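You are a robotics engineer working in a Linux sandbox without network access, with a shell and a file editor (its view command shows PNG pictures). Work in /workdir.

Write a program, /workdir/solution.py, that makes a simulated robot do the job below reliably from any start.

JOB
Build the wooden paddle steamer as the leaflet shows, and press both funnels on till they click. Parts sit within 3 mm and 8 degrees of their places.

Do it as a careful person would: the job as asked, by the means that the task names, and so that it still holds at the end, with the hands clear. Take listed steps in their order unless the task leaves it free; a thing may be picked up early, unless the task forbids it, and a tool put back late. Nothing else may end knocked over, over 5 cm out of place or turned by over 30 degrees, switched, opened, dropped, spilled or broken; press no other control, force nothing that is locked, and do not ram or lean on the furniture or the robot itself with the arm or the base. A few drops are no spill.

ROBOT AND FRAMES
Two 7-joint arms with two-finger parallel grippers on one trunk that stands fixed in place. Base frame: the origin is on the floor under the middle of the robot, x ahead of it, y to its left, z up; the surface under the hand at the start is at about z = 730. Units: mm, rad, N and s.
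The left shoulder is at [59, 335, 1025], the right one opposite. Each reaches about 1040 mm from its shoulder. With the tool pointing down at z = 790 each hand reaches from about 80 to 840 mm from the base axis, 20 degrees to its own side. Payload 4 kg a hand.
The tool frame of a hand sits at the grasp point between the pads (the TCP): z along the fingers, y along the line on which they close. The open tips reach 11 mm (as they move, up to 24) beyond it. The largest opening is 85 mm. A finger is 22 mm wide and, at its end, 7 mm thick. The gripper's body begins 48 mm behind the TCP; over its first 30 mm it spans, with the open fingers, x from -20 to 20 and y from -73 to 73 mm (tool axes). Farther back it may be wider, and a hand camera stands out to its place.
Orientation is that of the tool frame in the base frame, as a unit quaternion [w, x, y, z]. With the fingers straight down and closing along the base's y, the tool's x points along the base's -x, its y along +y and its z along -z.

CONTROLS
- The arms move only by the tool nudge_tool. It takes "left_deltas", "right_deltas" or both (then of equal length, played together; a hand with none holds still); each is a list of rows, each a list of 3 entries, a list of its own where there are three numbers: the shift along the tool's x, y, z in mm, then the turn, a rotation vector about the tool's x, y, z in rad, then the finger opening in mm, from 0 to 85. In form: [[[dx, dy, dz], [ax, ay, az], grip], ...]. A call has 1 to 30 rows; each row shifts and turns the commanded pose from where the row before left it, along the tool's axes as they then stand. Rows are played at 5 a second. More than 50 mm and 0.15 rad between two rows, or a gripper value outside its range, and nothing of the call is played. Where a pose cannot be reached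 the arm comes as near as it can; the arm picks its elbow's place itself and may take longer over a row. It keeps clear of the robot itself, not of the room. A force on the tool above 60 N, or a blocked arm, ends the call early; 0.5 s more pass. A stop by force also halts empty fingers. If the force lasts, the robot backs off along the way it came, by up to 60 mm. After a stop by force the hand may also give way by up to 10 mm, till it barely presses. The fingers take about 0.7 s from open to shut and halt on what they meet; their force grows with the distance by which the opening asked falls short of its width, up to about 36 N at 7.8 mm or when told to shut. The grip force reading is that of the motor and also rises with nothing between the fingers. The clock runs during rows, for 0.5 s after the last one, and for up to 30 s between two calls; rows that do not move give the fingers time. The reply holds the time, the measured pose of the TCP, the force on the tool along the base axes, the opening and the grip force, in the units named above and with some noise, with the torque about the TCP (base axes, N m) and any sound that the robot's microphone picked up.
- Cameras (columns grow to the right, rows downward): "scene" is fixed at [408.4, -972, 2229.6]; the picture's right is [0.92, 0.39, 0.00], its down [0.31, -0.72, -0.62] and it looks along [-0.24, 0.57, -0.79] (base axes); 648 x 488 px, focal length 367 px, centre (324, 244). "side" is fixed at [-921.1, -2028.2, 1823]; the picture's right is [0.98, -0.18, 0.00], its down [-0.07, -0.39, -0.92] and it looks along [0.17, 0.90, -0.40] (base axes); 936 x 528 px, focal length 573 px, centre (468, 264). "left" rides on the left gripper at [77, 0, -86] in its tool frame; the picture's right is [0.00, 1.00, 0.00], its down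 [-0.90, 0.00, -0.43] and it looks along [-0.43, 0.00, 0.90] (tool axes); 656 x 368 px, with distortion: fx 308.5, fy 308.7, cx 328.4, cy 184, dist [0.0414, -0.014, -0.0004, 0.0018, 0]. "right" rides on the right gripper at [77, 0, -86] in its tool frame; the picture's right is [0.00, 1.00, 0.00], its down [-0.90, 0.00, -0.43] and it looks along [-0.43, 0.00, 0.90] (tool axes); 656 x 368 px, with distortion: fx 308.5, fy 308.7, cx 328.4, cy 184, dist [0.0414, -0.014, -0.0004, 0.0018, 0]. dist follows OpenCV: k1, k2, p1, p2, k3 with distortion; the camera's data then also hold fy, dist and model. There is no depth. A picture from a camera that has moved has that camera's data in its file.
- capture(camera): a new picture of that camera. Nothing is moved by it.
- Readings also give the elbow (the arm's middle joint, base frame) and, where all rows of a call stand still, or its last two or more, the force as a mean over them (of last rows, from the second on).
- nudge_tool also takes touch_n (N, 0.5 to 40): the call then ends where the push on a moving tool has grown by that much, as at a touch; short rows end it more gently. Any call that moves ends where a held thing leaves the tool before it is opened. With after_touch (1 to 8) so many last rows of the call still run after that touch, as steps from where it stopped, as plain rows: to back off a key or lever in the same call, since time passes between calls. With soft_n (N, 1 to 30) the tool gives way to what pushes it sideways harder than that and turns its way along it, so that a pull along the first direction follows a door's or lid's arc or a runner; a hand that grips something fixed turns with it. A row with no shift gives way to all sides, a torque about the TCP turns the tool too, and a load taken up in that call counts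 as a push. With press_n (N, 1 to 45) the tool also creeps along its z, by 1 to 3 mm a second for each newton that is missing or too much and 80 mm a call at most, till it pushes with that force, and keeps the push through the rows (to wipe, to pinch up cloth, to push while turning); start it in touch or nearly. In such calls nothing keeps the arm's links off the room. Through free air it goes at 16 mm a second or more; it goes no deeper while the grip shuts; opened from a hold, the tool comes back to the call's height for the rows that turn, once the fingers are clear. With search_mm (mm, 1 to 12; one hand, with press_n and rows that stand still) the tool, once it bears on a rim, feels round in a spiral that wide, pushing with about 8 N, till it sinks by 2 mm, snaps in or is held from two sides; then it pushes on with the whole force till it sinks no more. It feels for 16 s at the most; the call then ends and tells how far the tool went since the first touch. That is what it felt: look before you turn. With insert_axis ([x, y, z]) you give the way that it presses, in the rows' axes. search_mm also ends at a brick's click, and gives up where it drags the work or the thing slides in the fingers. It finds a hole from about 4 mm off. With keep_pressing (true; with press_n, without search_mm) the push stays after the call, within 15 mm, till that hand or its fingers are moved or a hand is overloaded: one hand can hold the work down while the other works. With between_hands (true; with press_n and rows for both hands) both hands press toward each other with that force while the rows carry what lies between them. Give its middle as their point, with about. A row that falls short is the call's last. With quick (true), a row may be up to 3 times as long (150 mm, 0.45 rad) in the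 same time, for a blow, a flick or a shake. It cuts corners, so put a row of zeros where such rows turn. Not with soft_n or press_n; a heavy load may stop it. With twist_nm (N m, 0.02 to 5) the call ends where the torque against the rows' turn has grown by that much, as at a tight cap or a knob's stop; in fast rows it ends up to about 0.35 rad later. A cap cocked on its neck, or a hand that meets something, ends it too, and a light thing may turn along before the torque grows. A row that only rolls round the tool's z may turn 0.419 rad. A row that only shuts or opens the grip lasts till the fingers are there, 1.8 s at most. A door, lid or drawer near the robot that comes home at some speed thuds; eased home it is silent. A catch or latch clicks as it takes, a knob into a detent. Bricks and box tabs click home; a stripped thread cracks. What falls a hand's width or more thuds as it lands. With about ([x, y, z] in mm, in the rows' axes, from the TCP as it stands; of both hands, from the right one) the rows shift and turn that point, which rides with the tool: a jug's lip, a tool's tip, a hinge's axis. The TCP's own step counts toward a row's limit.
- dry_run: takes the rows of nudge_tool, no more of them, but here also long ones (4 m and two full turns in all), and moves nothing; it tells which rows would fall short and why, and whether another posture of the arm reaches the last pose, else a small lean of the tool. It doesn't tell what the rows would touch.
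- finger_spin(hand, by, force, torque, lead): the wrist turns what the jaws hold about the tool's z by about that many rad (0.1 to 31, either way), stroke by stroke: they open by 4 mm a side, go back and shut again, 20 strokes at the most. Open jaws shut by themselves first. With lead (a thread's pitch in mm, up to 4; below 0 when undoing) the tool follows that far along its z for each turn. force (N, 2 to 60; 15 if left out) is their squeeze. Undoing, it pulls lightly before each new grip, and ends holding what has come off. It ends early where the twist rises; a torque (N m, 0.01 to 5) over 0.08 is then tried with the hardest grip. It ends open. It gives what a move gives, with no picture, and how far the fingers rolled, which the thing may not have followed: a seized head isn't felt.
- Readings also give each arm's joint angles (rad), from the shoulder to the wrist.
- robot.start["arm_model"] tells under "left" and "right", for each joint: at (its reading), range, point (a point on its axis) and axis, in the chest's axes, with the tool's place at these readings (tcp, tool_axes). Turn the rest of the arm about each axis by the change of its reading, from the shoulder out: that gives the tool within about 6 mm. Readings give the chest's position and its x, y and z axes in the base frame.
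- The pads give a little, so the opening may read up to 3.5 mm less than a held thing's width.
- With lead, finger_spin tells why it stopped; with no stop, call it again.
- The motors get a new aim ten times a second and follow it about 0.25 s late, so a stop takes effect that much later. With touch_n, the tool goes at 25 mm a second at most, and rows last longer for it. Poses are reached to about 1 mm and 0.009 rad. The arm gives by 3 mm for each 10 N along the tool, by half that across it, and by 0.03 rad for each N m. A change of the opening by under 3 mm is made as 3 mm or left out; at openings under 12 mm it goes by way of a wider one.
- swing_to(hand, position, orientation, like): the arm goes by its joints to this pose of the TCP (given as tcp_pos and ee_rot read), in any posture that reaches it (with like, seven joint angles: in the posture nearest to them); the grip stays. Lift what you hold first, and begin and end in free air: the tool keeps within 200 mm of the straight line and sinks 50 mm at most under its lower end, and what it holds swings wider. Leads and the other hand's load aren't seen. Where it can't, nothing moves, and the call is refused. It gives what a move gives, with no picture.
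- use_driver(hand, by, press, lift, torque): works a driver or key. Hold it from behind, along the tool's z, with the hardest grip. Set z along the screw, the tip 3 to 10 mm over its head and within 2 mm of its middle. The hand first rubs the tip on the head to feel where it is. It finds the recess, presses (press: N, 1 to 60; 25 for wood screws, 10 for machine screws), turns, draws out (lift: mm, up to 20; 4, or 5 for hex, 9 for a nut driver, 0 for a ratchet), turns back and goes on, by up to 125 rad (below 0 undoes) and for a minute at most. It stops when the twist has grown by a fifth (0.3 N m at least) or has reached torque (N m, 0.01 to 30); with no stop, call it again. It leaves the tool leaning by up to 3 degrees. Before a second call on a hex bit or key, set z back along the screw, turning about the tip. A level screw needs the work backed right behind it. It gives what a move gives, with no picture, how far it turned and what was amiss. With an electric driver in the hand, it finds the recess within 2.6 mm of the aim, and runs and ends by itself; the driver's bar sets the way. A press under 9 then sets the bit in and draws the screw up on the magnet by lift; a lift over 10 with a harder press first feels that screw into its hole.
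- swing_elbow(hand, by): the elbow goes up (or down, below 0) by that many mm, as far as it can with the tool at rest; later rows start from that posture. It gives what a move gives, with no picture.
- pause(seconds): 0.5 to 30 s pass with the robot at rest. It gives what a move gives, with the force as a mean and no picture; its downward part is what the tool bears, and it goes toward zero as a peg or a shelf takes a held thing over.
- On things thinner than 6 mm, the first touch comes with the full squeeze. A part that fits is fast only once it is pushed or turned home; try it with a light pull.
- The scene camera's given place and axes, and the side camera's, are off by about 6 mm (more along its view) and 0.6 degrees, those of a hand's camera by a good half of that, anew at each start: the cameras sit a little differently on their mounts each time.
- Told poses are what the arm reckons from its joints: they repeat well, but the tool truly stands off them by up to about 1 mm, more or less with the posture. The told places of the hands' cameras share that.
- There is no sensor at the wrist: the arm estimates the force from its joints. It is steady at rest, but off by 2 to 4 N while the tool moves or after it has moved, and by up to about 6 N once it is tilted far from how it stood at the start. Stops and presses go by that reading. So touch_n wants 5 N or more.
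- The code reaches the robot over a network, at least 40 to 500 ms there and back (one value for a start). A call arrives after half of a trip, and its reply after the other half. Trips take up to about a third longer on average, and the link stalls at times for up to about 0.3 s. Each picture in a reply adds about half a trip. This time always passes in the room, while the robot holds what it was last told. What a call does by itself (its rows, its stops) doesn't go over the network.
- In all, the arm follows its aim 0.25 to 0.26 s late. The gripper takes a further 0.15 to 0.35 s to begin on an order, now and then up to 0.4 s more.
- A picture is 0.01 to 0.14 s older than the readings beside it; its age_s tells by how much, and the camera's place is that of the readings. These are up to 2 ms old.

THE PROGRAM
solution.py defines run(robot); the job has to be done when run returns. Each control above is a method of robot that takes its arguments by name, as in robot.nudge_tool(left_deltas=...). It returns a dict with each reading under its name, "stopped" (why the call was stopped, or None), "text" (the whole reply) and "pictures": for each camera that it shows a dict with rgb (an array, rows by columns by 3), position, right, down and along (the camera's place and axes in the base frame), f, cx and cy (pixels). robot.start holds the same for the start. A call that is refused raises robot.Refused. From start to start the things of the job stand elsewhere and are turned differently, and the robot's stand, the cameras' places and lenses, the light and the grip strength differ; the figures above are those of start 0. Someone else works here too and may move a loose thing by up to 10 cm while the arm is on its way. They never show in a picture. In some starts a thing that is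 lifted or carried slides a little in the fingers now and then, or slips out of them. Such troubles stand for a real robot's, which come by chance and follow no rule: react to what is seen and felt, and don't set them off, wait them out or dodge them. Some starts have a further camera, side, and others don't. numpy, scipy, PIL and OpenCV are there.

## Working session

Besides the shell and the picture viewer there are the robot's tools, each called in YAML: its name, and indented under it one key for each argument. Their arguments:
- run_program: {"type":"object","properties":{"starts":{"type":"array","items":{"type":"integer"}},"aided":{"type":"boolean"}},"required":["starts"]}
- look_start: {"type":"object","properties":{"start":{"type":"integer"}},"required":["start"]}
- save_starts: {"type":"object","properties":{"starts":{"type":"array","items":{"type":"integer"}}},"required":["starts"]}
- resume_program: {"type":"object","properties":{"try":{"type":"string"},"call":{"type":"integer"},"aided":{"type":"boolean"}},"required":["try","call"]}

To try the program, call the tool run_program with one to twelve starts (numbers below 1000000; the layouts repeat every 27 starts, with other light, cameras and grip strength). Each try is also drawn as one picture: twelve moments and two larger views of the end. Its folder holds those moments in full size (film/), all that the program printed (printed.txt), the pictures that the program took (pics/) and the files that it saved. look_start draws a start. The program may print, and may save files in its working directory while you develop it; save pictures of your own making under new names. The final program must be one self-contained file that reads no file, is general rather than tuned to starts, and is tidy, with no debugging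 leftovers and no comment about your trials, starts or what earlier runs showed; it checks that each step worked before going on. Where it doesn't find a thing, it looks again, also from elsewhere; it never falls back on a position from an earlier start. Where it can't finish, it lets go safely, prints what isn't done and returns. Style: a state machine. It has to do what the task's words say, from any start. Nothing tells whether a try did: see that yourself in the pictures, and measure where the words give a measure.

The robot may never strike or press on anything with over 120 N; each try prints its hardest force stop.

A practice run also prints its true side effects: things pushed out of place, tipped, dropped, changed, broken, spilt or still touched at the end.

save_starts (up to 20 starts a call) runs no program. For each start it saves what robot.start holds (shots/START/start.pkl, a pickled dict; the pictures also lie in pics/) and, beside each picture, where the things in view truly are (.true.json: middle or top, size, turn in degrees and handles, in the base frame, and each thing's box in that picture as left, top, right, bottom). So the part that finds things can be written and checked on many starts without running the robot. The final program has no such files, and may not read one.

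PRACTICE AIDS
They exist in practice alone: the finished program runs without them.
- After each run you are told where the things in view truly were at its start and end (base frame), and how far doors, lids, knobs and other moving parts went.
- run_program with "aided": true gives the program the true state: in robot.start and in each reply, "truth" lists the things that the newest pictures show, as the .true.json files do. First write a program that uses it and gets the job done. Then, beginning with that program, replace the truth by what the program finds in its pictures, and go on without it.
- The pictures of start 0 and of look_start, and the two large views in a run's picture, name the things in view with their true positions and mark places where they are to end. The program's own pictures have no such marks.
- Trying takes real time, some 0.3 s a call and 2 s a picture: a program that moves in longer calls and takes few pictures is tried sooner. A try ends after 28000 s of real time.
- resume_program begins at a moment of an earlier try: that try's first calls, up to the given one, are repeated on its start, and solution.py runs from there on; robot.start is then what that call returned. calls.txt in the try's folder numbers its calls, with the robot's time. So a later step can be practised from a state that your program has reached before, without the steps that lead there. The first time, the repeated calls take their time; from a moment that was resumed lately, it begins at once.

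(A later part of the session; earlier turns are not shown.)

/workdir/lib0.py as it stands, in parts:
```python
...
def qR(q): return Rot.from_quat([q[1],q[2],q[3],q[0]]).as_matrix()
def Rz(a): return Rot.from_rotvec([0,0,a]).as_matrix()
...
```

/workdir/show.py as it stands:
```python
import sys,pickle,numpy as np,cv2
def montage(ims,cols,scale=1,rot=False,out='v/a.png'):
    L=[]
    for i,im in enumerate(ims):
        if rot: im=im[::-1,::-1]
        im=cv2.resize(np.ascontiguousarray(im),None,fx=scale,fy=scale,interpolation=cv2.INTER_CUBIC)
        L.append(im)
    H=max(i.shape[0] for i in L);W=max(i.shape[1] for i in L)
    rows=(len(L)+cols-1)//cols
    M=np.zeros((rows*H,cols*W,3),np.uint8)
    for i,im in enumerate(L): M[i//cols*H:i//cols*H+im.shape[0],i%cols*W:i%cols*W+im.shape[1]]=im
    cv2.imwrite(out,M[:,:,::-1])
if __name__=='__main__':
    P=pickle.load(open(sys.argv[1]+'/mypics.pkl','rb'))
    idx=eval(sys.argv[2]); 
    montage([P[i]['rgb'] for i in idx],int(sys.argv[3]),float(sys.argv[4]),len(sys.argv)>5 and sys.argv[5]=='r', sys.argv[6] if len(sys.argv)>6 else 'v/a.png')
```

View /workdir/v/a.png

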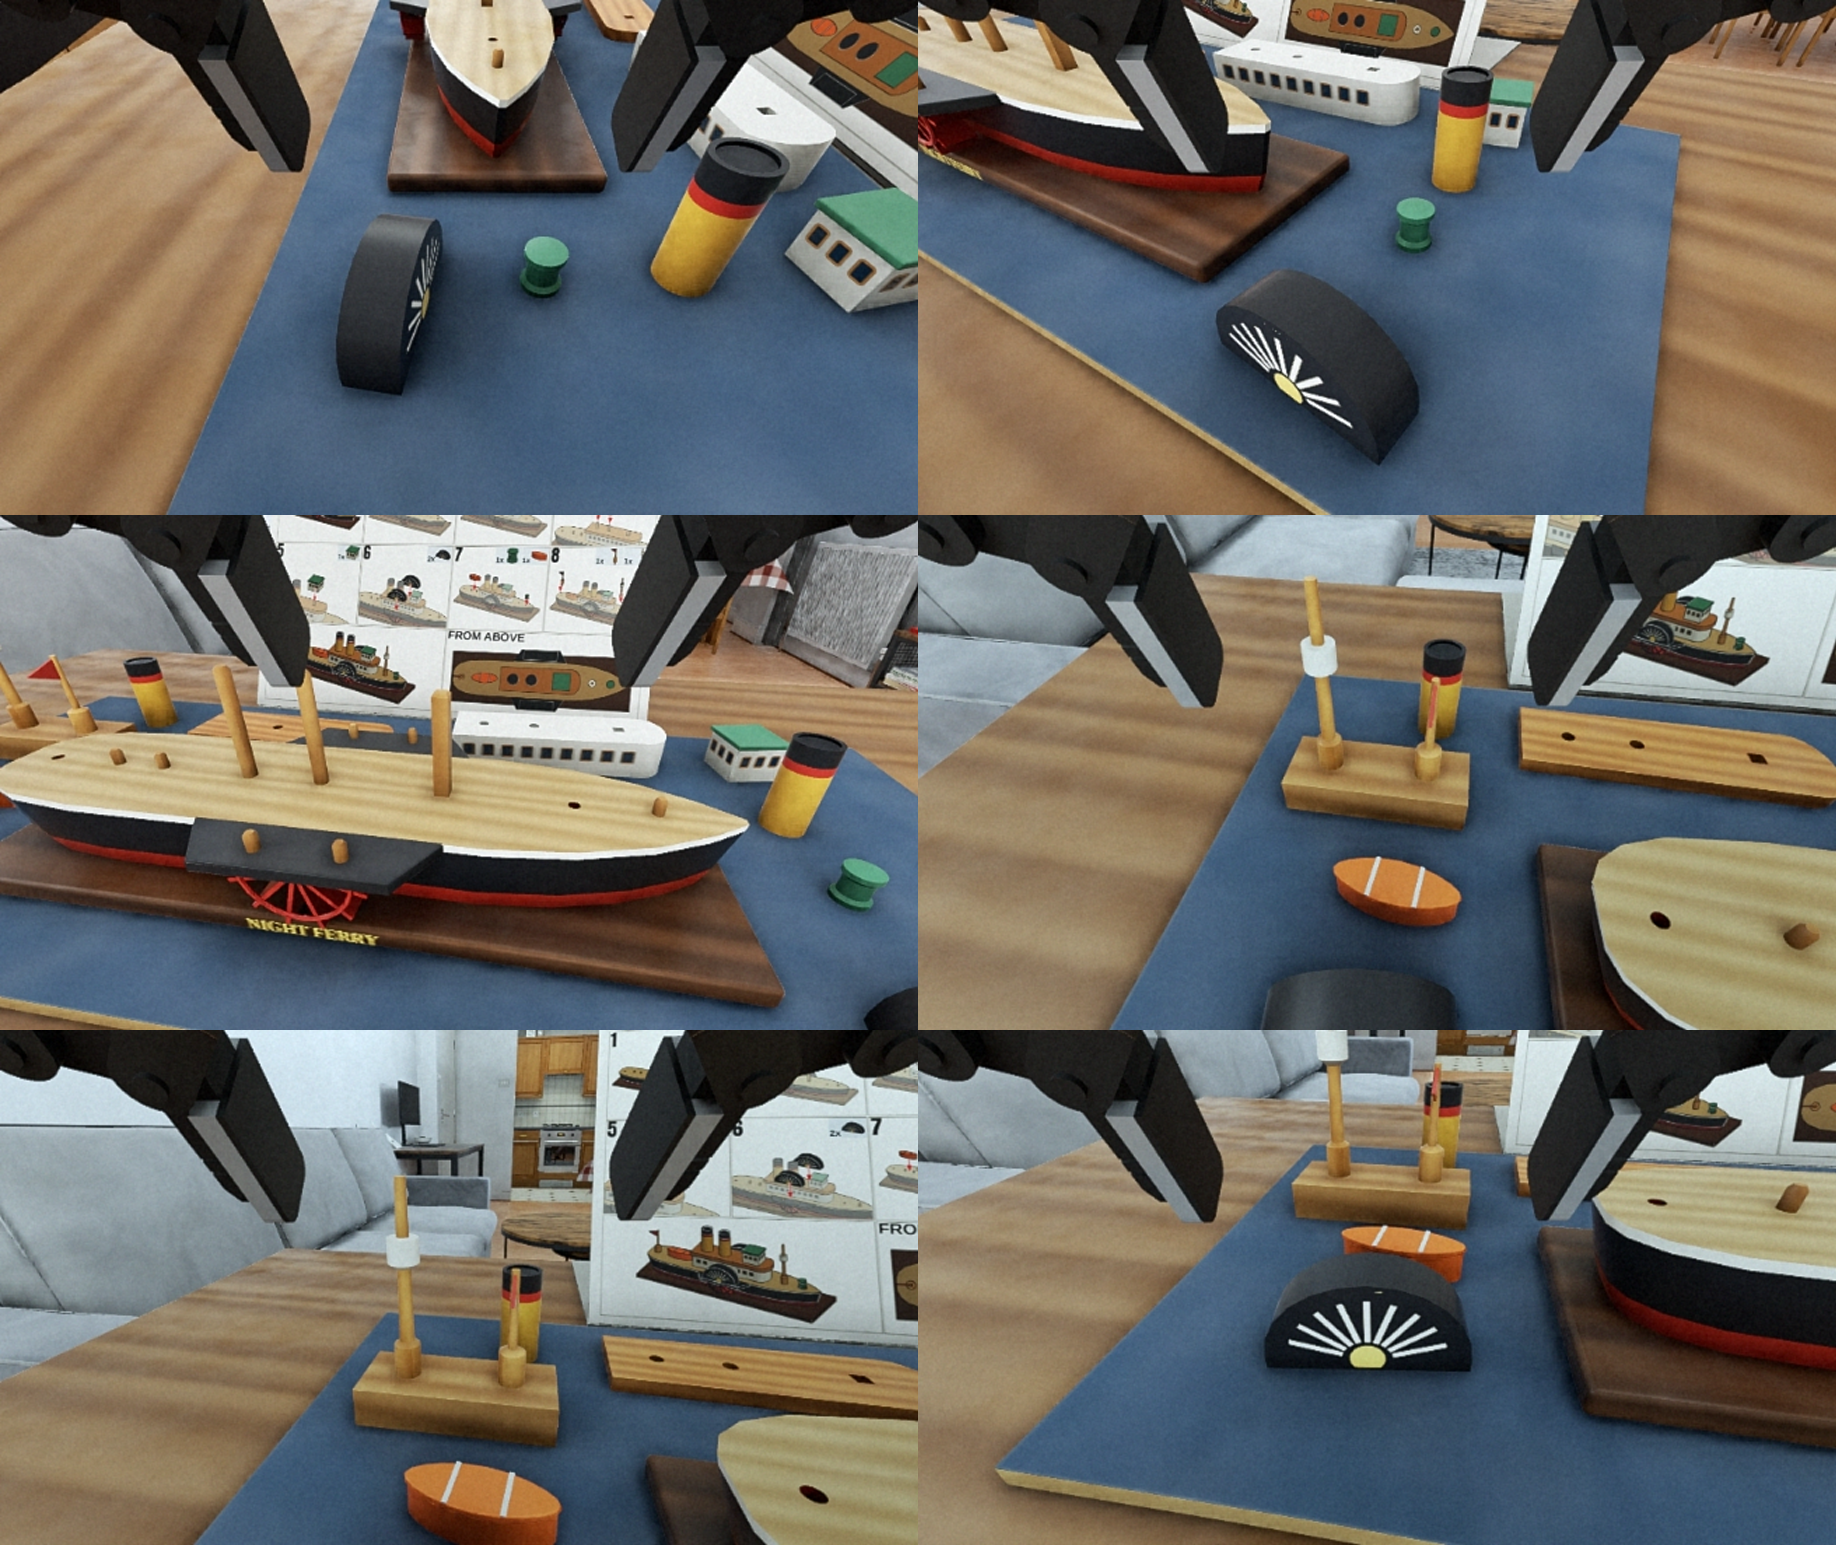

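```bash
cd /workdir; cat > tools.py <<'E'
import numpy as np,cv2,pickle
from lib0 import *
from show import montage
def proj(p,X,dC=None):
    R=np.array([p['right'],p['down'],p['along']]);c=(X-p['position'])@R.T
    x=c[...,0]/c[...,2];y=c[...,1]/c[...,2];k1,k2,p1,p2,_=p['dist'];r=x*x+y*y;s=1+k1*r+k2*r*r
    return np.stack([p['f']*(x*s+2*p1*x*y+p2*(r+2*x*x))+p['cx'],p['fy']*(y*s+p1*(r+2*y*y)+2*p2*x*y)+p['cy']],-1)
def ortho(p,o,ex,ey,xr,yr,s,grid=10):
    xs=np.arange(xr[0],xr[1],1/s);ys=np.arange(yr[1],yr[0],-1/s)
    X=o+xs[None,:,None]*ex+ys[:,None,None]*ey
    uv=proj(p,X).astype(np.float32)
    im=cv2.remap(p['rgb'],uv[...,0],uv[...,1],cv2.INTER_CUBIC)
    ov=im.copy()
    if grid:
      for x in range(int(np.ceil(xr[0]/grid))*grid,xr[1],grid):
        u=int(round((x-xr[0])*s));cv2.line(ov,(u,0),(u,im.shape[0]),(0,255,255) if x%(5*grid)==0 else (255,255,255),1)
      for y in range(int(np.ceil(yr[0]/grid))*grid,yr[1],grid):
        v=int(round((yr[1]-y)*s));cv2.line(ov,(0,v),(im.shape[1],v),(0,255,255) if y%(5*grid)==0 else (255,255,255),1)
    return cv2.addWeighted(im,.7,ov,.3,0)
E
python3 -c "
from tools import *
P=pickle.load(open('runs/005_start0/mypics.pkl','rb'))
H=Rz(np.radians(-98));o=np.array([626,-96,739.])
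montage([ortho(P[i],o+[0,0,58],H[:,0],H[:,1],(-220,220),(-80,80),4) for i in (2,4)]+[ortho(P[15],o,H[:,0],H[:,2],(-220,220),(0,130),4)],1)
"
```

```text
(no output)
```

View /workdir/v/a.png

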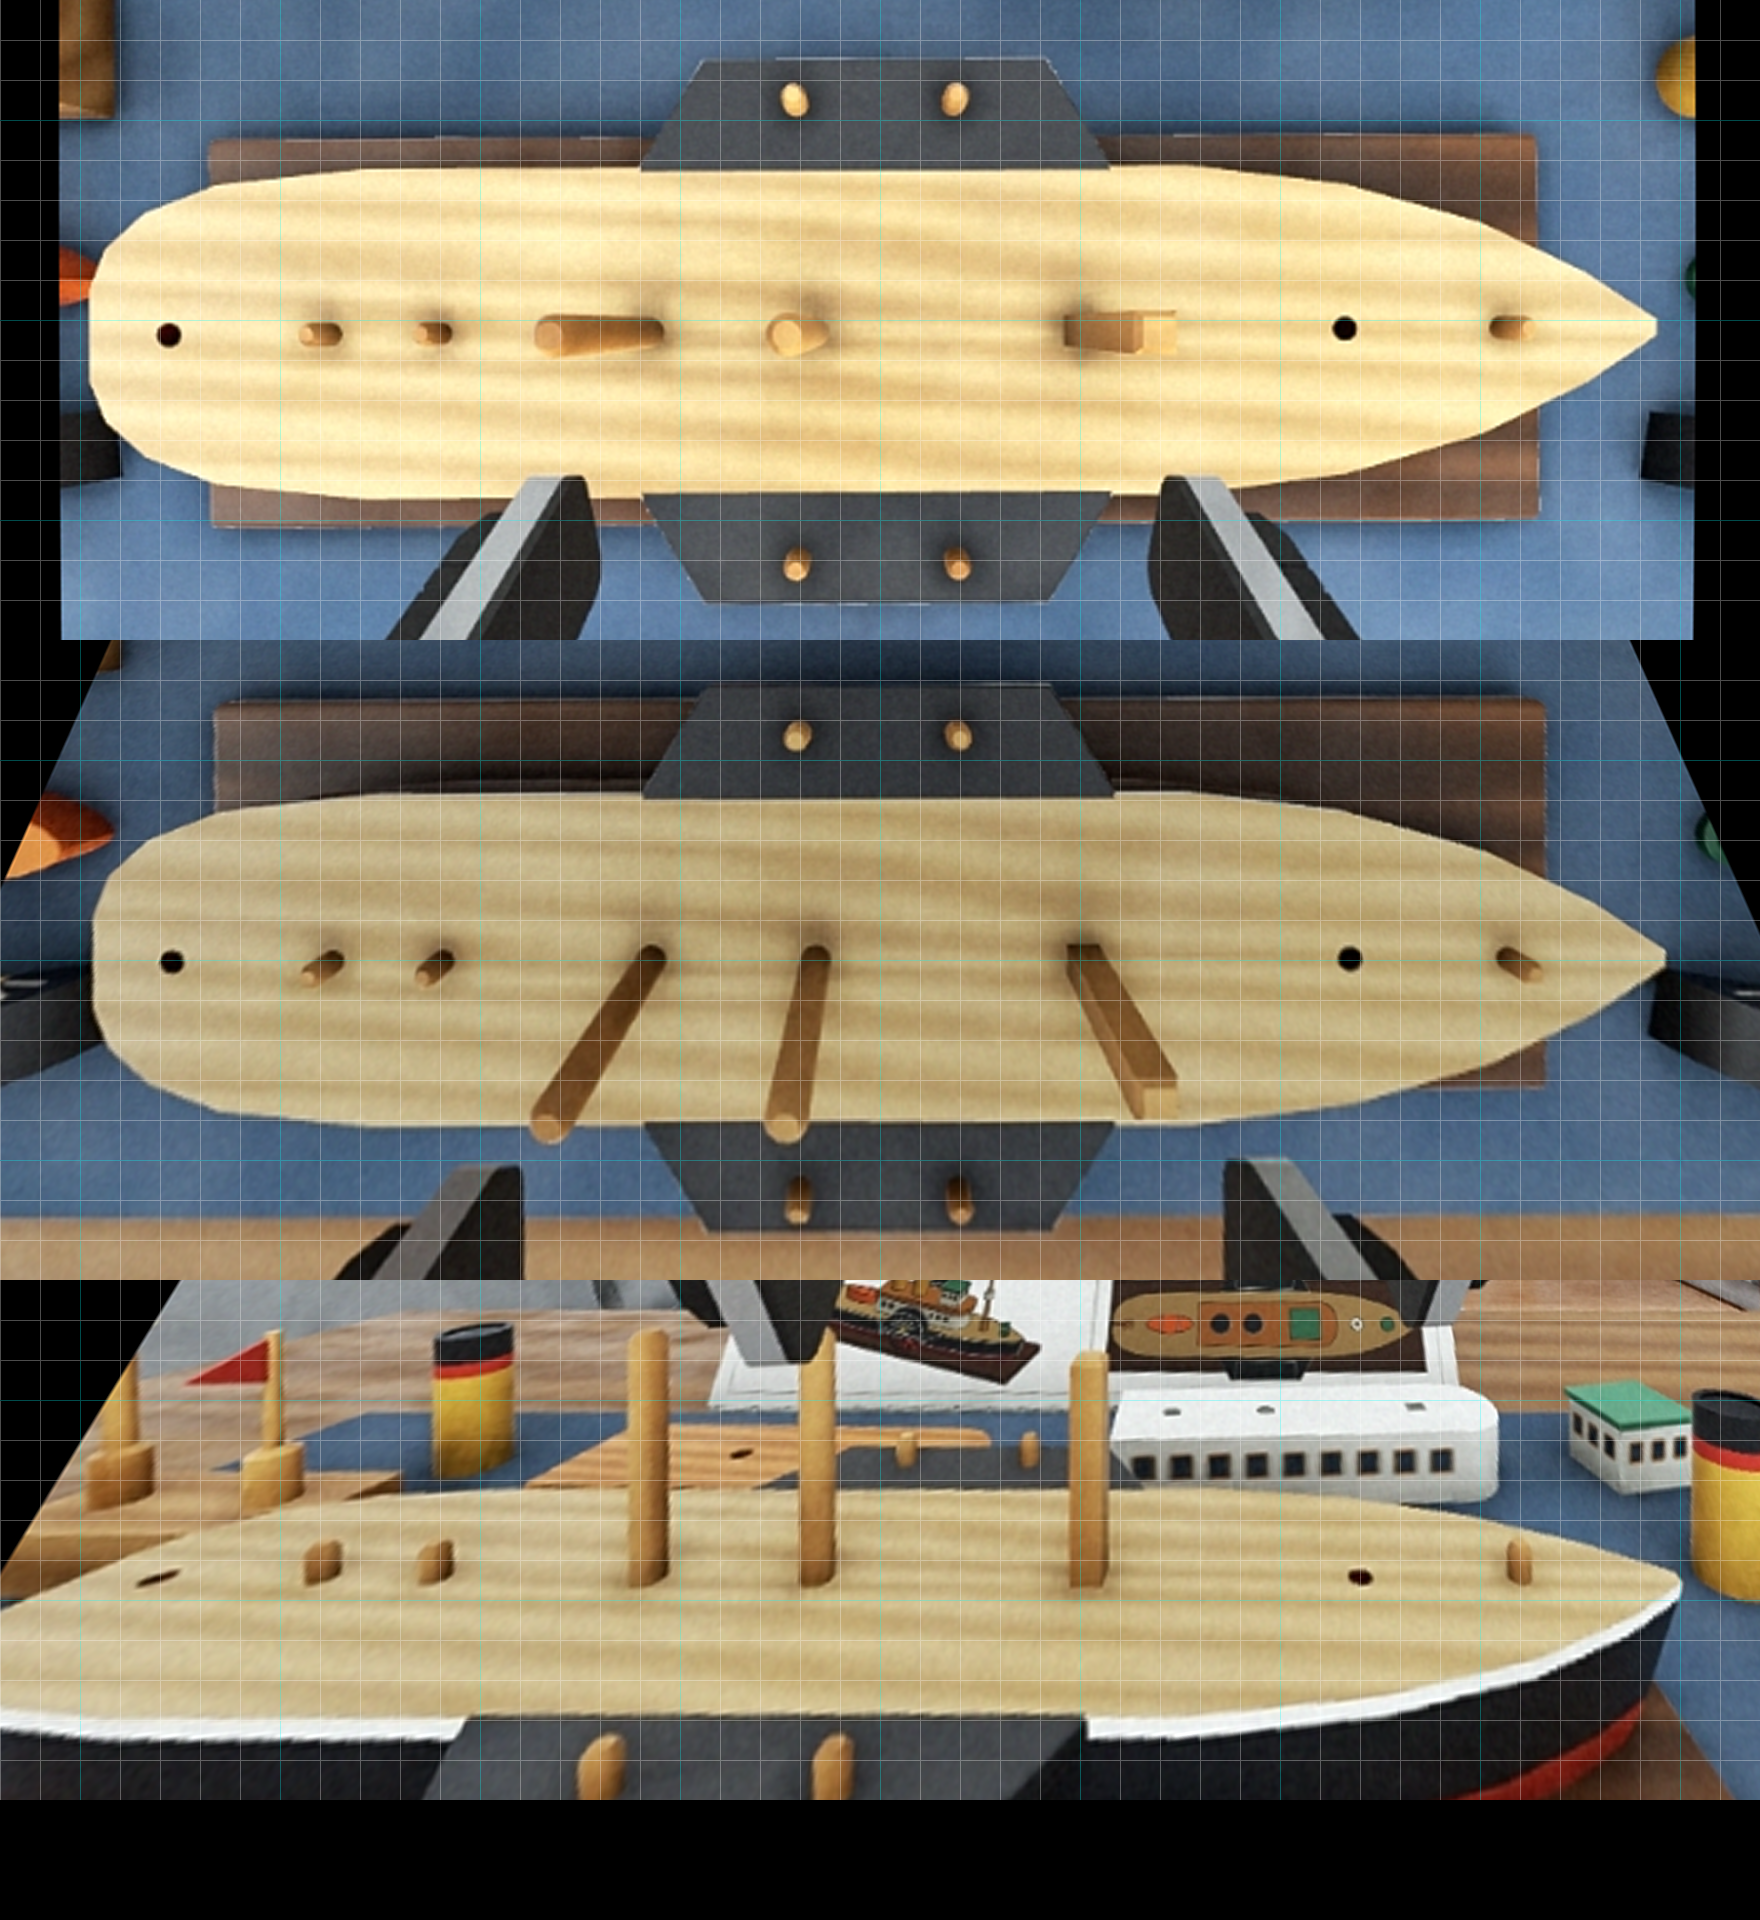

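```bash
cd /workdir; mkdir -p src; cat > src/a_geom.py <<'E'
import time

import cv2
import numpy as np
from scipy.spatial import ConvexHull
from scipy.spatial.transform import Rotation

# ---------------------------------------------------------------- geometry

EX, EY, EZ = np.eye(3)


def rot(v):
    return Rotation.from_rotvec(np.asarray(v, float)).as_matrix()


def rotvec(R):
    return Rotation.from_matrix(R).as_rotvec()


def unit(v):
    v = np.asarray(v, float)
    return v / (np.linalg.norm(v, axis=-1, keepdims=True) + 1e-12)


def frame(p=(0, 0, 0), R=None):
    T = np.eye(4)
    T[:3, 3] = p
    if R is not None:
        T[:3, :3] = R
    return T


def planar(x, y, z, yaw):
    return frame((x, y, z), rot(EZ * yaw))


def inv(T):
    return frame(-T[:3, :3].T @ T[:3, 3], T[:3, :3].T)


def apply(T, P):
    return np.asarray(P, float) @ T[:3, :3].T + T[:3, 3]


def shifted(T, d):
    return frame(T[:3, 3] + d, T[:3, :3])


def twisted(T, d, about=None):
    """T shifted by d[:3] and turned by d[3:] about a point, in the outer frame's axes."""
    about = T[:3, 3] if about is None else about
    R = rot(d[3:])
    return frame(R @ (T[:3, 3] - about) + about + d[:3], R @ T[:3, :3])


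def yaw_of(T):
    return np.arctan2(T[1, 0], T[0, 0])


def angle(a, b):
    return np.arccos(np.clip(unit(a) @ unit(b), -1, 1))


def circle(r, x=0.0, y=0.0, n=24):
    a = np.arange(n) * 2 * np.pi / n
    r = r * 2 / (1 + np.cos(np.pi / n))
    return np.c_[x + r * np.cos(a), y + r * np.sin(a)]


def oblong(x0, x1, y0, y1):
    return np.array([(x0, y0), (x1, y0), (x1, y1), (x0, y1)], float)


def square(h, x=0.0, y=0.0):
    return oblong(x - h, x + h, y - h, y + h)


def mirrored(half):
    """An outline from its half-widths, given as (x, y) from stern to bow."""
    half = np.array(half, float)
    return np.vstack([half * (1, -1), half[::-1]])


def at(outline, z):
    return np.c_[outline, np.full(len(outline), float(z))]


class Shape:
    """A rigid thing: convex solids, and the edges that a camera may see on it."""

    def __init__(self, spacing=2.5):
        self.spacing = spacing
        self.solids = []
        self.faces = []
        self.lines = []

    def loft(self, rings, colours, edges=True, cap=None):
        """Add a convex solid through rings of corners, with a colour for each band."""
        rings = [np.asarray(r, float) for r in rings]
        if isinstance(colours, str):
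            colours = [colours] * (len(rings) - 1)
        corners = np.vstack(rings)
        middle = corners.mean(0)
        planes = ConvexHull(corners).equations
        planes = planes[np.unique(planes.round(3), axis=0, return_index=True)[1]]
        self.solids.append((corners, planes, middle, np.linalg.norm(corners - middle, axis=1).max()))

        def face(poly, colour):
            n = unit(np.cross(poly - poly.mean(0), np.roll(poly, -1, 0) - poly.mean(0)).sum(0))
            n = n if n @ (poly.mean(0) - middle) > 0 else -n
            self.faces.append((poly, n, colour))
            return n, colour

        count = len(rings[0])
        bands = [[face(rings[0], colours[0])] * count]
        for a, b, colour in zip(rings, rings[1:], colours):
            bands.append([face(np.array([a[i - 1], a[i], b[i], b[i - 1]]), colour) for i in range(count)])
        bands.append([face(rings[-1], cap or colours[-1])] * count)
        if edges:
            for k, ring in enumerate(rings):
                for i in range(count):
                    self._line(ring[i - 1], ring[i], bands[k][i], bands[k + 1][i])
                    if k:
                        self._line(rings[k - 1][i], ring[i], bands[k][i], bands[k][(i + 1) % count])
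        return self

    def _line(self, a, b, one, other):
        sharp = one[0] @ other[0] < 0.5 or one[1] != other[1]
        self.lines.append((a, b, one[0], other[0], sharp))

    def prism(self, outline, z0, z1, colour, **more):
        return self.loft([at(outline, z0), at(outline, z1)], colour, **more)

    def turned(self, profile, colours, x=0.0, y=0.0, n=24, **more):
        return self.loft([at(circle(r, x, y, n), z) for r, z in profile], colours, **more)

    def mark(self, poly, normal, colour, edges=True):
        """Add a painted patch or the mouth of a hole."""
        poly, normal = np.asarray(poly, float), np.asarray(normal, float)
        self.faces.append((poly + 0.05 * normal, normal, colour))
        if edges:
            self.lines += [(poly[i - 1], poly[i], normal, normal, True) for i in range(len(poly))]
        return self

    def done(self, counts=None):
        self.corners = np.vstack([s[0] for s in self.solids])
        self.middle = (self.corners.min(0) + self.corners.max(0)) / 2
        self.radius = np.linalg.norm(self.corners - self.middle, axis=1).max()
        if self.lines:
            a, b, n1, n2, sharp = map(np.array, zip(*self.lines))
            length = np.linalg.norm(b - a, axis=1)
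            self.counts = np.maximum(1, np.round(length / self.spacing)).astype(int) if counts is None else counts
            k = np.repeat(np.arange(len(a)), self.counts)
            t = np.concatenate([(np.arange(c) + 0.5) / c for c in self.counts])[:, None]
            self.points = a[k] * (1 - t) + b[k] * t
            self.tangents, self.n1, self.n2, self.sharp = unit(b - a)[k], n1[k], n2[k], sharp[k]
            self.weights = np.minimum(1, length / self.counts / self.spacing)[k]
        return self

    def hides(self, eye, P, skin=0.25):
        """Which points lie behind or inside this shape, seen from eye (all in its own frame)."""
        hidden = np.zeros(len(P), bool)
        D = P - eye
        DD = (D * D).sum(1)
        for _, planes, middle, radius in self.solids:
            t = np.clip(D @ (middle - eye) / DD, 0, 1)
            near = np.flatnonzero(~hidden & (((eye - middle + D * t[:, None]) ** 2).sum(1) < (radius + 2 * abs(skin)) ** 2))
            if len(near):
                start = planes[:, :3] @ eye + planes[:, 3] + skin
                slope = D[near] @ planes[:, :3].T
                t = -start / np.where(abs(slope) < 1e-9, 1e-9, slope)
                enter = np.where(slope < 0, t, 0).max(1)
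                leave = np.where(slope >= 0, t, 1).min(1)
                hidden[near] = enter < np.minimum(leave, 1)
        return hidden
E
cat > src/c_view.py <<'E'


# ---------------------------------------------------------------- pictures

CAMERA_PITCH = 0.4450
MOUNT = frame((77, 0, -86), rot(-EY * CAMERA_PITCH) @ np.array([[0, -1, 0], [1, 0, 0], [0, 0, 1.0]]))


class View:
    """One picture of a hand camera, with the pose of the hand that took it."""

    def __init__(self, picture, hand, opening, mounts):
        self.hand, self.opening, self.mounts = hand, opening, mounts
        self.rgb = np.asarray(picture["rgb"], np.float32)
        self.smooth = cv2.GaussianBlur(self.rgb, (0, 0), 0.6)
        self.size = np.array(self.rgb.shape[1::-1])
        self.focal = np.array([picture["f"], picture.get("fy", picture["f"])], float)
        self.centre = np.array([picture["cx"], picture["cy"]], float)
        self.dist = np.array(picture.get("dist", np.zeros(5)), float)
        axes = Rotation.from_matrix(np.array([picture["right"], picture["down"], picture["along"]]).T)
        self.tool = frame(picture["position"], axes.as_matrix()) @ inv(MOUNT)

    @property
    def camera(self):
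        return self.tool @ self.mounts[self.hand]

    def pixels(self, C):
        """Pixels of points in the camera's frame."""
        z = np.maximum(C[..., 2], 1.0)
        x, y = np.clip(C[..., 0] / z, -1.6, 1.6), np.clip(C[..., 1] / z, -1.2, 1.2)
        k1, k2, p1, p2, k3 = self.dist
        r = x * x + y * y
        s = 1 + r * (k1 + r * (k2 + r * k3))
        u = x * s + 2 * p1 * x * y + p2 * (r + 2 * x * x)
        v = y * s + p1 * (r + 2 * y * y) + 2 * p2 * x * y
        return np.stack([u, v], -1) * self.focal + self.centre

    def project(self, P):
        return self.pixels(apply(inv(self.camera), P))

    def inside(self, uv, border=4):
        return ((uv > border) & (uv < self.size - 1 - border)).all(-1)

    def edges(self, shape, T, others=()):
        """Indices of the shape's edge points that are in plain sight, with pixels and edge normals."""
        to_camera = inv(self.camera) @ T
        eye = inv(to_camera)[:3, 3]
        sight = unit(eye - shape.points)
        a, b = (sight * shape.n1).sum(1), (sight * shape.n2).sum(1)
        k = np.flatnonzero((a * b < 0) | (shape.sharp & (a > 0.12) & (b > 0.12)))
        C = apply(to_camera, shape.points[k])
        k = k[(C[:, 2] > 20) & self.inside(self.pixels(C))]
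        k = k[~shape.hides(eye, shape.points[k])]
        for other, pose in others:
            into = inv(pose) @ T
            k = k[~other.hides(apply(into, eye), apply(into, shape.points[k]), getattr(other, "skin", 0.25))]
        uv = self.pixels(apply(to_camera, shape.points[k]))
        along = self.pixels(apply(to_camera, shape.points[k] + 0.1 * shape.tangents[k])) - uv
        seen = np.linalg.norm(along, axis=1) > 0.02
        return k[seen], uv[seen], unit(along[seen, ::-1] * (1, -1))

    def snap_to_edges(self, uv, normal, reach):
        """How far along its normal each point lies from an edge in the picture, and that edge's strength."""
        if not len(uv):
            return np.zeros(0), np.zeros(0)
        steps = np.arange(-reach - 1.5, reach + 1.6, 0.5)
        line = uv[:, None] + normal[:, None] * steps[:, None]
        side = normal[:, None, ::-1] * (1, -1)
        profile = 0
        for s in (-1, 0, 1):
            q = (line + s * side).astype(np.float32)
            profile = profile + cv2.remap(self.smooth, q[..., 0], q[..., 1], cv2.INTER_CUBIC,
                                          borderMode=cv2.BORDER_REPLICATE) / 3
        level = profile[:, 2:].mean(2) + profile[:, :-2].mean(2)
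        slope = np.linalg.norm(profile[:, 2:] - profile[:, :-2], axis=2) * np.sqrt(200 / (level + 50))
        steps = steps[2:-2]
        mid = slope[:, 1:-1]
        peak = (mid >= slope[:, :-2]) & (mid > slope[:, 2:])
        merit = peak * mid * np.exp(-0.5 * (steps / (0.7 * reach)) ** 2)
        j = merit.argmax(1)
        i = np.arange(len(uv))
        left, top, right = slope[i, j], slope[i, j + 1], slope[i, j + 2]
        offset = steps[j] + 0.25 * (left - right) / np.minimum(left - 2 * top + right, -1e-6)
        found = merit[i, j] > 0
        return np.where(found, offset, 0), top * found

    def pull(self, P, normal):
        """Pixels that each point moves along its edge normal for 1 mm along each base axis."""
        camera = self.camera
        C = apply(inv(camera), P)
        g = normal * self.focal / C[:, 2:]
        return np.c_[g, -(g * C[:, :2]).sum(1) / C[:, 2]] @ camera[:3, :3].T
E
python3 - <<'E'
exec(open('src/a_geom.py').read()+open('src/c_view.py').read())
import pickle
P=pickle.load(open('runs/005_start0/mypics.pkl','rb'))
for h in('right','left'):
  L=[]
  for p in P:
    if p['cam']!=h: continue
    v=View(p,h,85,None); D=inv(frame(*p['tcp']))@v.tool
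    L.append(np.r_[D[:3,3],rotvec(D[:3,:3])])
  print(np.mean(L,0).round(4),np.std(L,0).round(4))
E
```

```text
[ 2.317e-01  3.735e-01 -8.682e-01  1.000e-03 -1.000e-04  6.000e-04] [0.2765 0.2615 0.1973 0.0017 0.0011 0.001 ]
[ 0.3965 -0.3767 -0.3524 -0.001   0.0005  0.0007] [0.1101 0.3024 0.1422 0.0006 0.0011 0.0004]
```

```bash
cd /workdir; python3 - <<'E'
exec(open('src/a_geom.py').read()+open('src/c_view.py').read())
import pickle
from lib0 import qR
np.set_printoptions(suppress=True,linewidth=150)
P=pickle.load(open('runs/005_start0/mypics.pkl','rb'))
for p in P[:26:2]:
    v=View(p,p['cam'],85,None); D=inv(frame(*p['tcp']))@v.tool
    print(p['cam'],D[:3,3].round(2),rotvec(D[:3,:3]).round(4), (v.tool[:3,3]-p['tcp'][0]).round(2))
for s in range(8):
  st=pickle.load(open(f'shots/{s}/start.pkl','rb'))
  for h in('right','left'):
    p=st['pictures'][h];v=View(p,h,85,None);D=inv(frame(st[h+'_tcp_pos'],qR(st[h+'_ee_rot'])))@v.tool
    print(s,h,D[:3,3].round(2),rotvec(D[:3,:3]).round(4),p['f'],p['fy'],p['cx'],p['cy'],p['dist'],p['rgb'].shape)
E
```

```text
right [ 0.07  0.   -0.99] [ 0.0012  0.0009 -0.0001] [-0.35  0.04  0.92]
right [ 0.3   0.42 -0.97] [ 0.0052 -0.0004  0.0002] [-0.21 -0.38  1.01]
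right [ 0.85  1.03 -0.94] [0.0011 0.0024 0.0014] [ 0.71 -1.14  0.94]
right [ 0.06  0.44 -0.68] [0.0013 0.0009 0.0004] [-0.3  -0.4   0.64]
right [ 0.21  0.41 -0.93] [ 0.0014 -0.0005 -0.0009] [ 0.22 -0.44  0.91]
right [ 0.15  0.06 -1.09] [ 0.0019 -0.0002  0.0004] [-0.15 -0.66  0.87]
right [-0.06  0.16 -1.01] [-0.0023  0.     -0.0005] [-0.2  -0.25  0.97]
right [-0.07  0.45 -0.45] [ 0.0005 -0.0015  0.0015] [-0.18  0.42  0.45]
right [ 0.44  0.56 -0.82] [0.0003 0.0006 0.0017] [-0.88  0.6   0.2 ]
left [ 0.24 -0.21 -0.22] [-0.0014  0.001   0.0004] [-0.32  0.02  0.22]
left [ 0.45 -0.47 -0.37] [-0.0015  0.0018  0.0006] [-0.64  0.21  0.33]
left [ 0.35 -0.13 -0.53] [-0.0011  0.0002  0.0009] [-0.5  -0.15  0.38]
left [ 0.4   0.05 -0.48] [-0.0007  0.0002  0.0015] [-0.59  0.03  0.22]
0 right [ 0.38  0.56 -0.9 ] [-0.0011  0.0007  0.0001] 308.5 308.7 328.4 184.0 [ 0.0414 -0.014  -0.0004  0.0018  0.    ] (368, 656, 3)
0 left [ 0.62 -0.48 -0.67] [-0.0027 -0.0001  0.0013] 308.5 308.7 328.4 184.0 [ 0.0414 -0.014  -0.0004  0.0018  0.    ] (368, 656, 3)
1 right [ 0.16  0.57 -1.04] [ 0.     -0.0005 -0.0009] 308.5 308.7 328.4 184.0 [ 0.0414 -0.014  -0.0004  0.0018  0.    ] (368, 656, 3)
1 left [ 0.68 -0.17 -0.82] [-0.0004 -0.0003 -0.0012] 308.5 308.7 328.4 184.0 [ 0.0414 -0.014  -0.0004  0.0018  0.    ] (368, 656, 3)
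2 right [ 0.05  0.39 -0.82] [-0.      0.0012  0.0001] 308.5 308.7 328.4 184.0 [ 0.0414 -0.014  -0.0004  0.0018  0.    ] (368, 656, 3)
2 left [ 0.52 -0.59 -0.97] [ 0.0002 -0.0001  0.0003] 308.5 308.7 328.4 184.0 [ 0.0414 -0.014  -0.0004  0.0018  0.    ] (368, 656, 3)
3 right [ 0.29  0.31 -0.71] [ 0.0007 -0.0002 -0.0002] 308.5 308.7 328.4 184.0 [ 0.0414 -0.014  -0.0004  0.0018  0.    ] (368, 656, 3)
3 left [ 0.62 -0.59 -0.77] [ 0.0015 -0.0009  0.0004] 308.5 308.7 328.4 184.0 [ 0.0414 -0.014  -0.0004  0.0018  0.    ] (368, 656, 3)
4 right [ 0.33  0.35 -0.97] [0.0004 0.0004 0.0015] 308.5 308.7 328.4 184.0 [ 0.0414 -0.014  -0.0004  0.0018  0.    ] (368, 656, 3)
4 left [ 0.49 -0.87 -0.31] [-0.0003 -0.0001  0.0013] 308.5 308.7 328.4 184.0 [ 0.0414 -0.014  -0.0004  0.0018  0.    ] (368, 656, 3)
5 right [ 0.39  0.65 -0.8 ] [ 0.0003  0.002  -0.001 ] 308.5 308.7 328.4 184.0 [ 0.0414 -0.014  -0.0004  0.0018  0.    ] (368, 656, 3)
5 left [ 0.79 -0.4  -0.72] [ 0.0014  0.0011 -0.0015] 308.5 308.7 328.4 184.0 [ 0.0414 -0.014  -0.0004  0.0018  0.    ] (368, 656, 3)
6 right [ 0.32 -0.09 -0.87] [ 0.0017 -0.0009 -0.0002] 308.5 308.7 328.4 184.0 [ 0.0414 -0.014  -0.0004  0.0018  0.    ] (368, 656, 3)
6 left [ 0.45 -0.39 -0.35] [ 0.0001 -0.0006 -0.0006] 308.5 308.7 328.4 184.0 [ 0.0414 -0.014  -0.0004  0.0018  0.    ] (368, 656, 3)
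7 right [ 0.27  0.19 -0.91] [-0.     -0.0015  0.0008] 308.5 308.7 328.4 184.0 [ 0.0414 -0.014  -0.0004  0.0018  0.    ] (368, 656, 3)
7 left [ 0.37 -0.53 -0.83] [ 0.0003 -0.0004  0.0013] 308.5 308.7 328.4 184.0 [ 0.0414 -0.014  -0.0004  0.0018  0.    ] (368, 656, 3)
```

```bash
cd /workdir; cat > ident.py <<'E'
exec(open('src/a_geom.py').read()+open('src/c_view.py').read())
import pickle
from show import montage
np.set_printoptions(suppress=True,linewidth=170,precision=3)
def crude_hand(w=85):
    s=Shape()
    for g in(-1,1):
        y=sorted([g*(w/2-1),g*(w/2+10)]); s.prism(oblong(-13,13,*y),-30,13+13*(w<70),'black',edges=False)
        y=sorted([g*(w/2-8),g*(w/2+35)]); s.loft([at(oblong(-20,20,*y),-60),at(oblong(-15,15,*sorted([g*(w/2),g*(w/2+22)])),-8)],'black',edges=False)
    s.prism(oblong(-24,24,-80,80),-130,-38,'black',edges=False)
    s.skin=-1.5
    return s.done()
def overlay(v,items,others=(),sc=3,crop=None,reach=2):
    im=cv2.resize(v.rgb.astype(np.uint8),None,fx=sc,fy=sc,interpolation=cv2.INTER_CUBIC)
    al=[]
    for sh,T in items:
        k,uv,n=v.edges(sh,T,[o for o in others if o[0] is not sh]); al.append(uv)
        for q in uv: cv2.circle(im,tuple(np.round(((q+.5)*sc-.5)*8).astype(int)),10,(255,0,255),-1,cv2.LINE_AA,3)
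    if crop:
        al=np.vstack(al)
        if not len(al): return im[:10,:10]
        c=((al.min(0)+al.max(0))/2*sc).astype(int)
        im=cv2.getRectSubPix(im,crop,(float(c[0]),float(c[1])))
    return im
def identify(build,par,free,T,views,mounts,cal=False,pose_dof=(0,1,2,5),reaches=(8,6,4,3,2,2,2),others=(),wob=(0.3,0.001),prior=3.0):
    """par: dict"""
    names=list(free)
    hands=sorted({v.hand for v in views})
    par0=dict(par)
    wobs=[np.zeros(6) for v in views]
    for reach in reaches:
        sh=build(par).done()
        dP=[]
        for n in names:
            p=dict(par);p[n]+=0.01; dP.append((build(p).done(sh.counts).points-sh.points)/0.01)
        dP=np.array(dP).reshape(len(names),len(sh.points),3)
        npar=len(names)+6+6*len(hands)+6*len(views)
        A=np.zeros((npar,npar));b=np.zeros(npar);res=[]
        for vi,v in enumerate(views):
            k,uv,n=v.edges(sh,T,[(crude_hand(v.opening),v.tool)]+list(others))
            if len(k)<3: res.append(np.nan);continue
            off,st=v.snap_to_edges(uv,n,reach)
            P=apply(T,sh.points[k]);g=v.pull(P,n)
            J=np.zeros((len(k),npar))
            J[:,:len(names)]=np.einsum('pkj,kj->kp',dP[:,k],g@T[:3,:3])
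            o=len(names);J[:,o:o+3]=g;J[:,o+3:o+6]=np.cross(P-T[:3,3],g)
            Rt=v.tool[:3,:3]
            Jt=-np.c_[g@Rt,np.cross(P-v.tool[:3,3],g)@Rt]
            o+=6+6*hands.index(v.hand);J[:,o:o+6]=Jt
            o=len(names)+6+6*len(hands)+6*vi;J[:,o:o+6]=Jt
            w=sh.weights[k]*np.clip((st-6)/30,0,1)/(1+(off/(0.25*reach))**2)/0.6**2/4
            A+=J.T@(J*w[:,None]);b+=J.T@(w*off);res.append(np.sqrt((w*off**2).sum()/max(w.sum(),1e-9)))
        sig=np.r_[[prior]*len(names),[(30 if i<3 else 1) if i in pose_dof else 1e-6 for i in range(6)],([5]*3+[.02]*3 if cal else [1e-6]*6)*len(hands),([wob[0]]*3+[wob[1]]*3)*len(views)]
        x0=np.r_[[par[n]-par0[n] for n in names],np.zeros(6+6*len(hands)),np.concatenate(wobs)]
        d=np.linalg.solve(A+np.diag(1/sig**2),b-x0/sig**2); sd=np.sqrt(np.diag(np.linalg.inv(A+np.diag(1/sig**2))))
        for i,n in enumerate(names): par[n]+=d[i]
        o=len(names);T=twisted(T,d[o:o+6]);o+=6
        for h in hands: mounts[h]=twisted(mounts[h],d[o:o+6],np.zeros(3));o+=6
        for vi,v in enumerate(views):
            v.tool=v.tool@twisted(np.eye(4),d[o:o+6]);wobs[vi]+=d[o:o+6];o+=6
    print('res',np.array(res))
    print('{'+', '.join(f"{n}={par[n]:.2f}({sd[i]:.2f})" for i,n in enumerate(names))+'}')
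    print('T',T[:3,3],np.degrees(rotvec(T[:3,:3])))
    if cal:
        for h in hands: D=mounts[h]@inv(MOUNT);print(h,mounts[h][:3,3]-MOUNT[:3,3],np.degrees(rotvec(D[:3,:3])))
        print('wob',np.array(wobs).std(0)*[1,1,1,1000,1000,1000])
    return par,T
def load(run,mounts):
    P=pickle.load(open(run+'/mypics.pkl','rb'))
    return [View(p,p['cam'],p.get('w',85),mounts) for p in P]
E
cat > id1.py <<'E'
exec(open('ident.py').read())
par=dict(z=52.,sx0=60,sx1=44,sy0=41.5,sy1=70,sz=52.,px0=-20.5,px1=20.5,py=57,pr=3.2,ph=12,pt=2.,pc=2.,
  d0=-60,d1=-16,d2=52,dr=4.,dh=62,qh=56,qr=4,dt=2.8,dc=2.5,qt=2.8,h0=-182,h1=120,hr=3.2,c=161,l0=-141,l1=-113,lh=11,ch=12,lr=3.,
  bx=185,by=55,bz=10,rim=4)
half=np.array([(-197.5,11.5),(-193.8,21.5),(-183.5,30.5),(-166,37),(-129,41),(77,41),(116.5,36),(150,26),(176,13.5),(194,2)])*1.03
for i,(x,y) in enumerate(half): par[f'x{i}']=x;par[f'y{i}']=y
def build(p):
    s=Shape(3)
    z=p['z']
    o=mirrored([(p[f'x{i}'],p[f'y{min(i,4) if i==5 else i}']) for i in range(10)])
    s.loft([at(o*(.95,.8),10),at(o*.999,z-1)],'black',edges=False)
    s.prism(o,z-2,z,'black',edges=False); s.mark(at(o,z),EZ,'deck')
    s.prism(oblong(-p['bx'],p['bx'],-p['by'],p['by']),0,p['bz'],'brown',edges=False)
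    for g in(-1,1):
        o=np.array([(-p['sx0'],p['sy0']),(p['sx0'],p['sy0']),(p['sx1'],p['sy1']),(-p['sx1'],p['sy1'])])*(1,g)
        s.prism(o,z-5,p['sz'],'black',edges=False); s.mark(at(o,p['sz']),EZ,'black')
        for x in('px0','px1'): s.turned([(p['pr'],p['sz']),(p['pr'],z+p['ph']-p['pc']),(p['pt'],z+p['ph'])],'wood',p[x],g*p['py'],n=16)
    for x,h in(('l0','lh'),('l1','lh'),('c','ch')): s.turned([(p['lr'],z),(p['lr'],z+p[h]-p['pc']),(p['pt'],z+p[h])],'wood',p[x],0,n=16)
    for x in('d0','d1'): s.turned([(p['dr'],z),(p['dr'],z+p['dh']-p['dc']),(p['dt'],z+p['dh'])],'wood',p[x],0,n=16)
    s.loft([at(square(p['qr'],p['d2']),z),at(square(p['qr'],p['d2']),z+p['qh']-p['dc']),at(square(p['qt'],p['d2']),z+p['qh'])],'wood')
    for x in('h0','h1'): s.mark(at(circle(p['hr'],p[x],0,12),z),EZ,'black')
    return s
mounts={'left':MOUNT.copy(),'right':MOUNT.copy()}
V=load('runs/005_start0',mounts)
T=planar(626,-96,739,np.radians(-98))
vs=[v for v in V if v.hand=='right']
par,T=identify(build,par,[],T,vs,mounts,cal=True,reaches=(10,8,6,4),pose_dof=(0,1,2,5))
free=[k for k in par if k not in('bx','by','bz','rim','z','y5','px0')]
par,T=identify(build,par,free,T,V,mounts,cal=True,reaches=(6,4,3,3,2,2,2,2),pose_dof=(0,1,2,5))
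pickle.dump((mounts,[v.tool for v in V],T,par),open('cal5.pkl','wb'))
sh=build(par).done()
montage([overlay(V[i],[(sh,T)],[(crude_hand(),V[i].tool)],2.8) for i in (1,15)],1)
E
python3 id1.py
```

```text
res [0.511 0.645 0.64  0.668 0.751   nan 1.114 0.613 1.303 0.527 0.537 3.374 0.603 0.656 0.869 1.145 0.812]
{}
T [626.041 -96.526 737.21 ] [ -0.     -0.    -97.785]
right [1.755 0.502 2.194] [ 0.017  0.244 -0.019]
wob [0.374 0.383 0.397 1.037 0.647 0.807]
res [0.266 0.266 0.264 0.32  0.28    nan 0.748 0.367 0.553 0.268 0.318 0.693 0.213 0.238 0.724 0.271 0.246   nan   nan   nan 0.367 0.368 0.493 0.698 0.342 0.315]
{sx0=61.82(0.20), sx1=43.63(0.19), sy0=41.39(0.05), sy1=69.72(0.08), sz=51.88(0.06), px1=19.97(0.13), py=58.28(0.10), pr=2.96(0.07), ph=9.34(0.49), pt=1.62(0.53), pc=1.63(0.53), d0=-58.40(0.12), d1=-16.15(0.11), d2=52.16(0.12), dr=3.84(0.04), dh=62.36(0.29), qh=56.47(0.31), qr=4.02(0.04), dt=2.63(0.20), dc=2.02(0.64), qt=2.85(0.21), h0=-181.29(0.26), h1=120.32(0.24), hr=2.82(0.11), c=160.50(0.24), l0=-140.06(0.21), l1=-111.82(0.22), lh=8.88(0.59), ch=11.29(0.68), lr=2.87(0.07), x0=-201.93(0.21), y0=11.77(0.82), x1=-197.87(0.55), y1=22.16(0.69), x2=-188.06(0.84), y2=31.11(0.47), x3=-169.25(0.90), y3=38.51(0.22), x4=-137.34(1.69), y4=41.56(0.05), x5=85.70(1.36), x6=119.84(1.16), y6=37.52(0.26), x7=155.27(0.94), y7=27.36(0.36), x8=182.39(1.14), y8=14.37(0.62), x9=200.80(0.34), y9=2.16(0.27)}
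T [626.024 -95.688 737.988] [  0.     -0.    -97.773]
left [-1.997  0.617  1.261] [-0.495 -0.471 -0.017]
right [2.053 0.242 2.001] [-0.054  0.136 -0.04 ]
wob [0.174 0.197 0.116 0.283 0.35  0.269]
```

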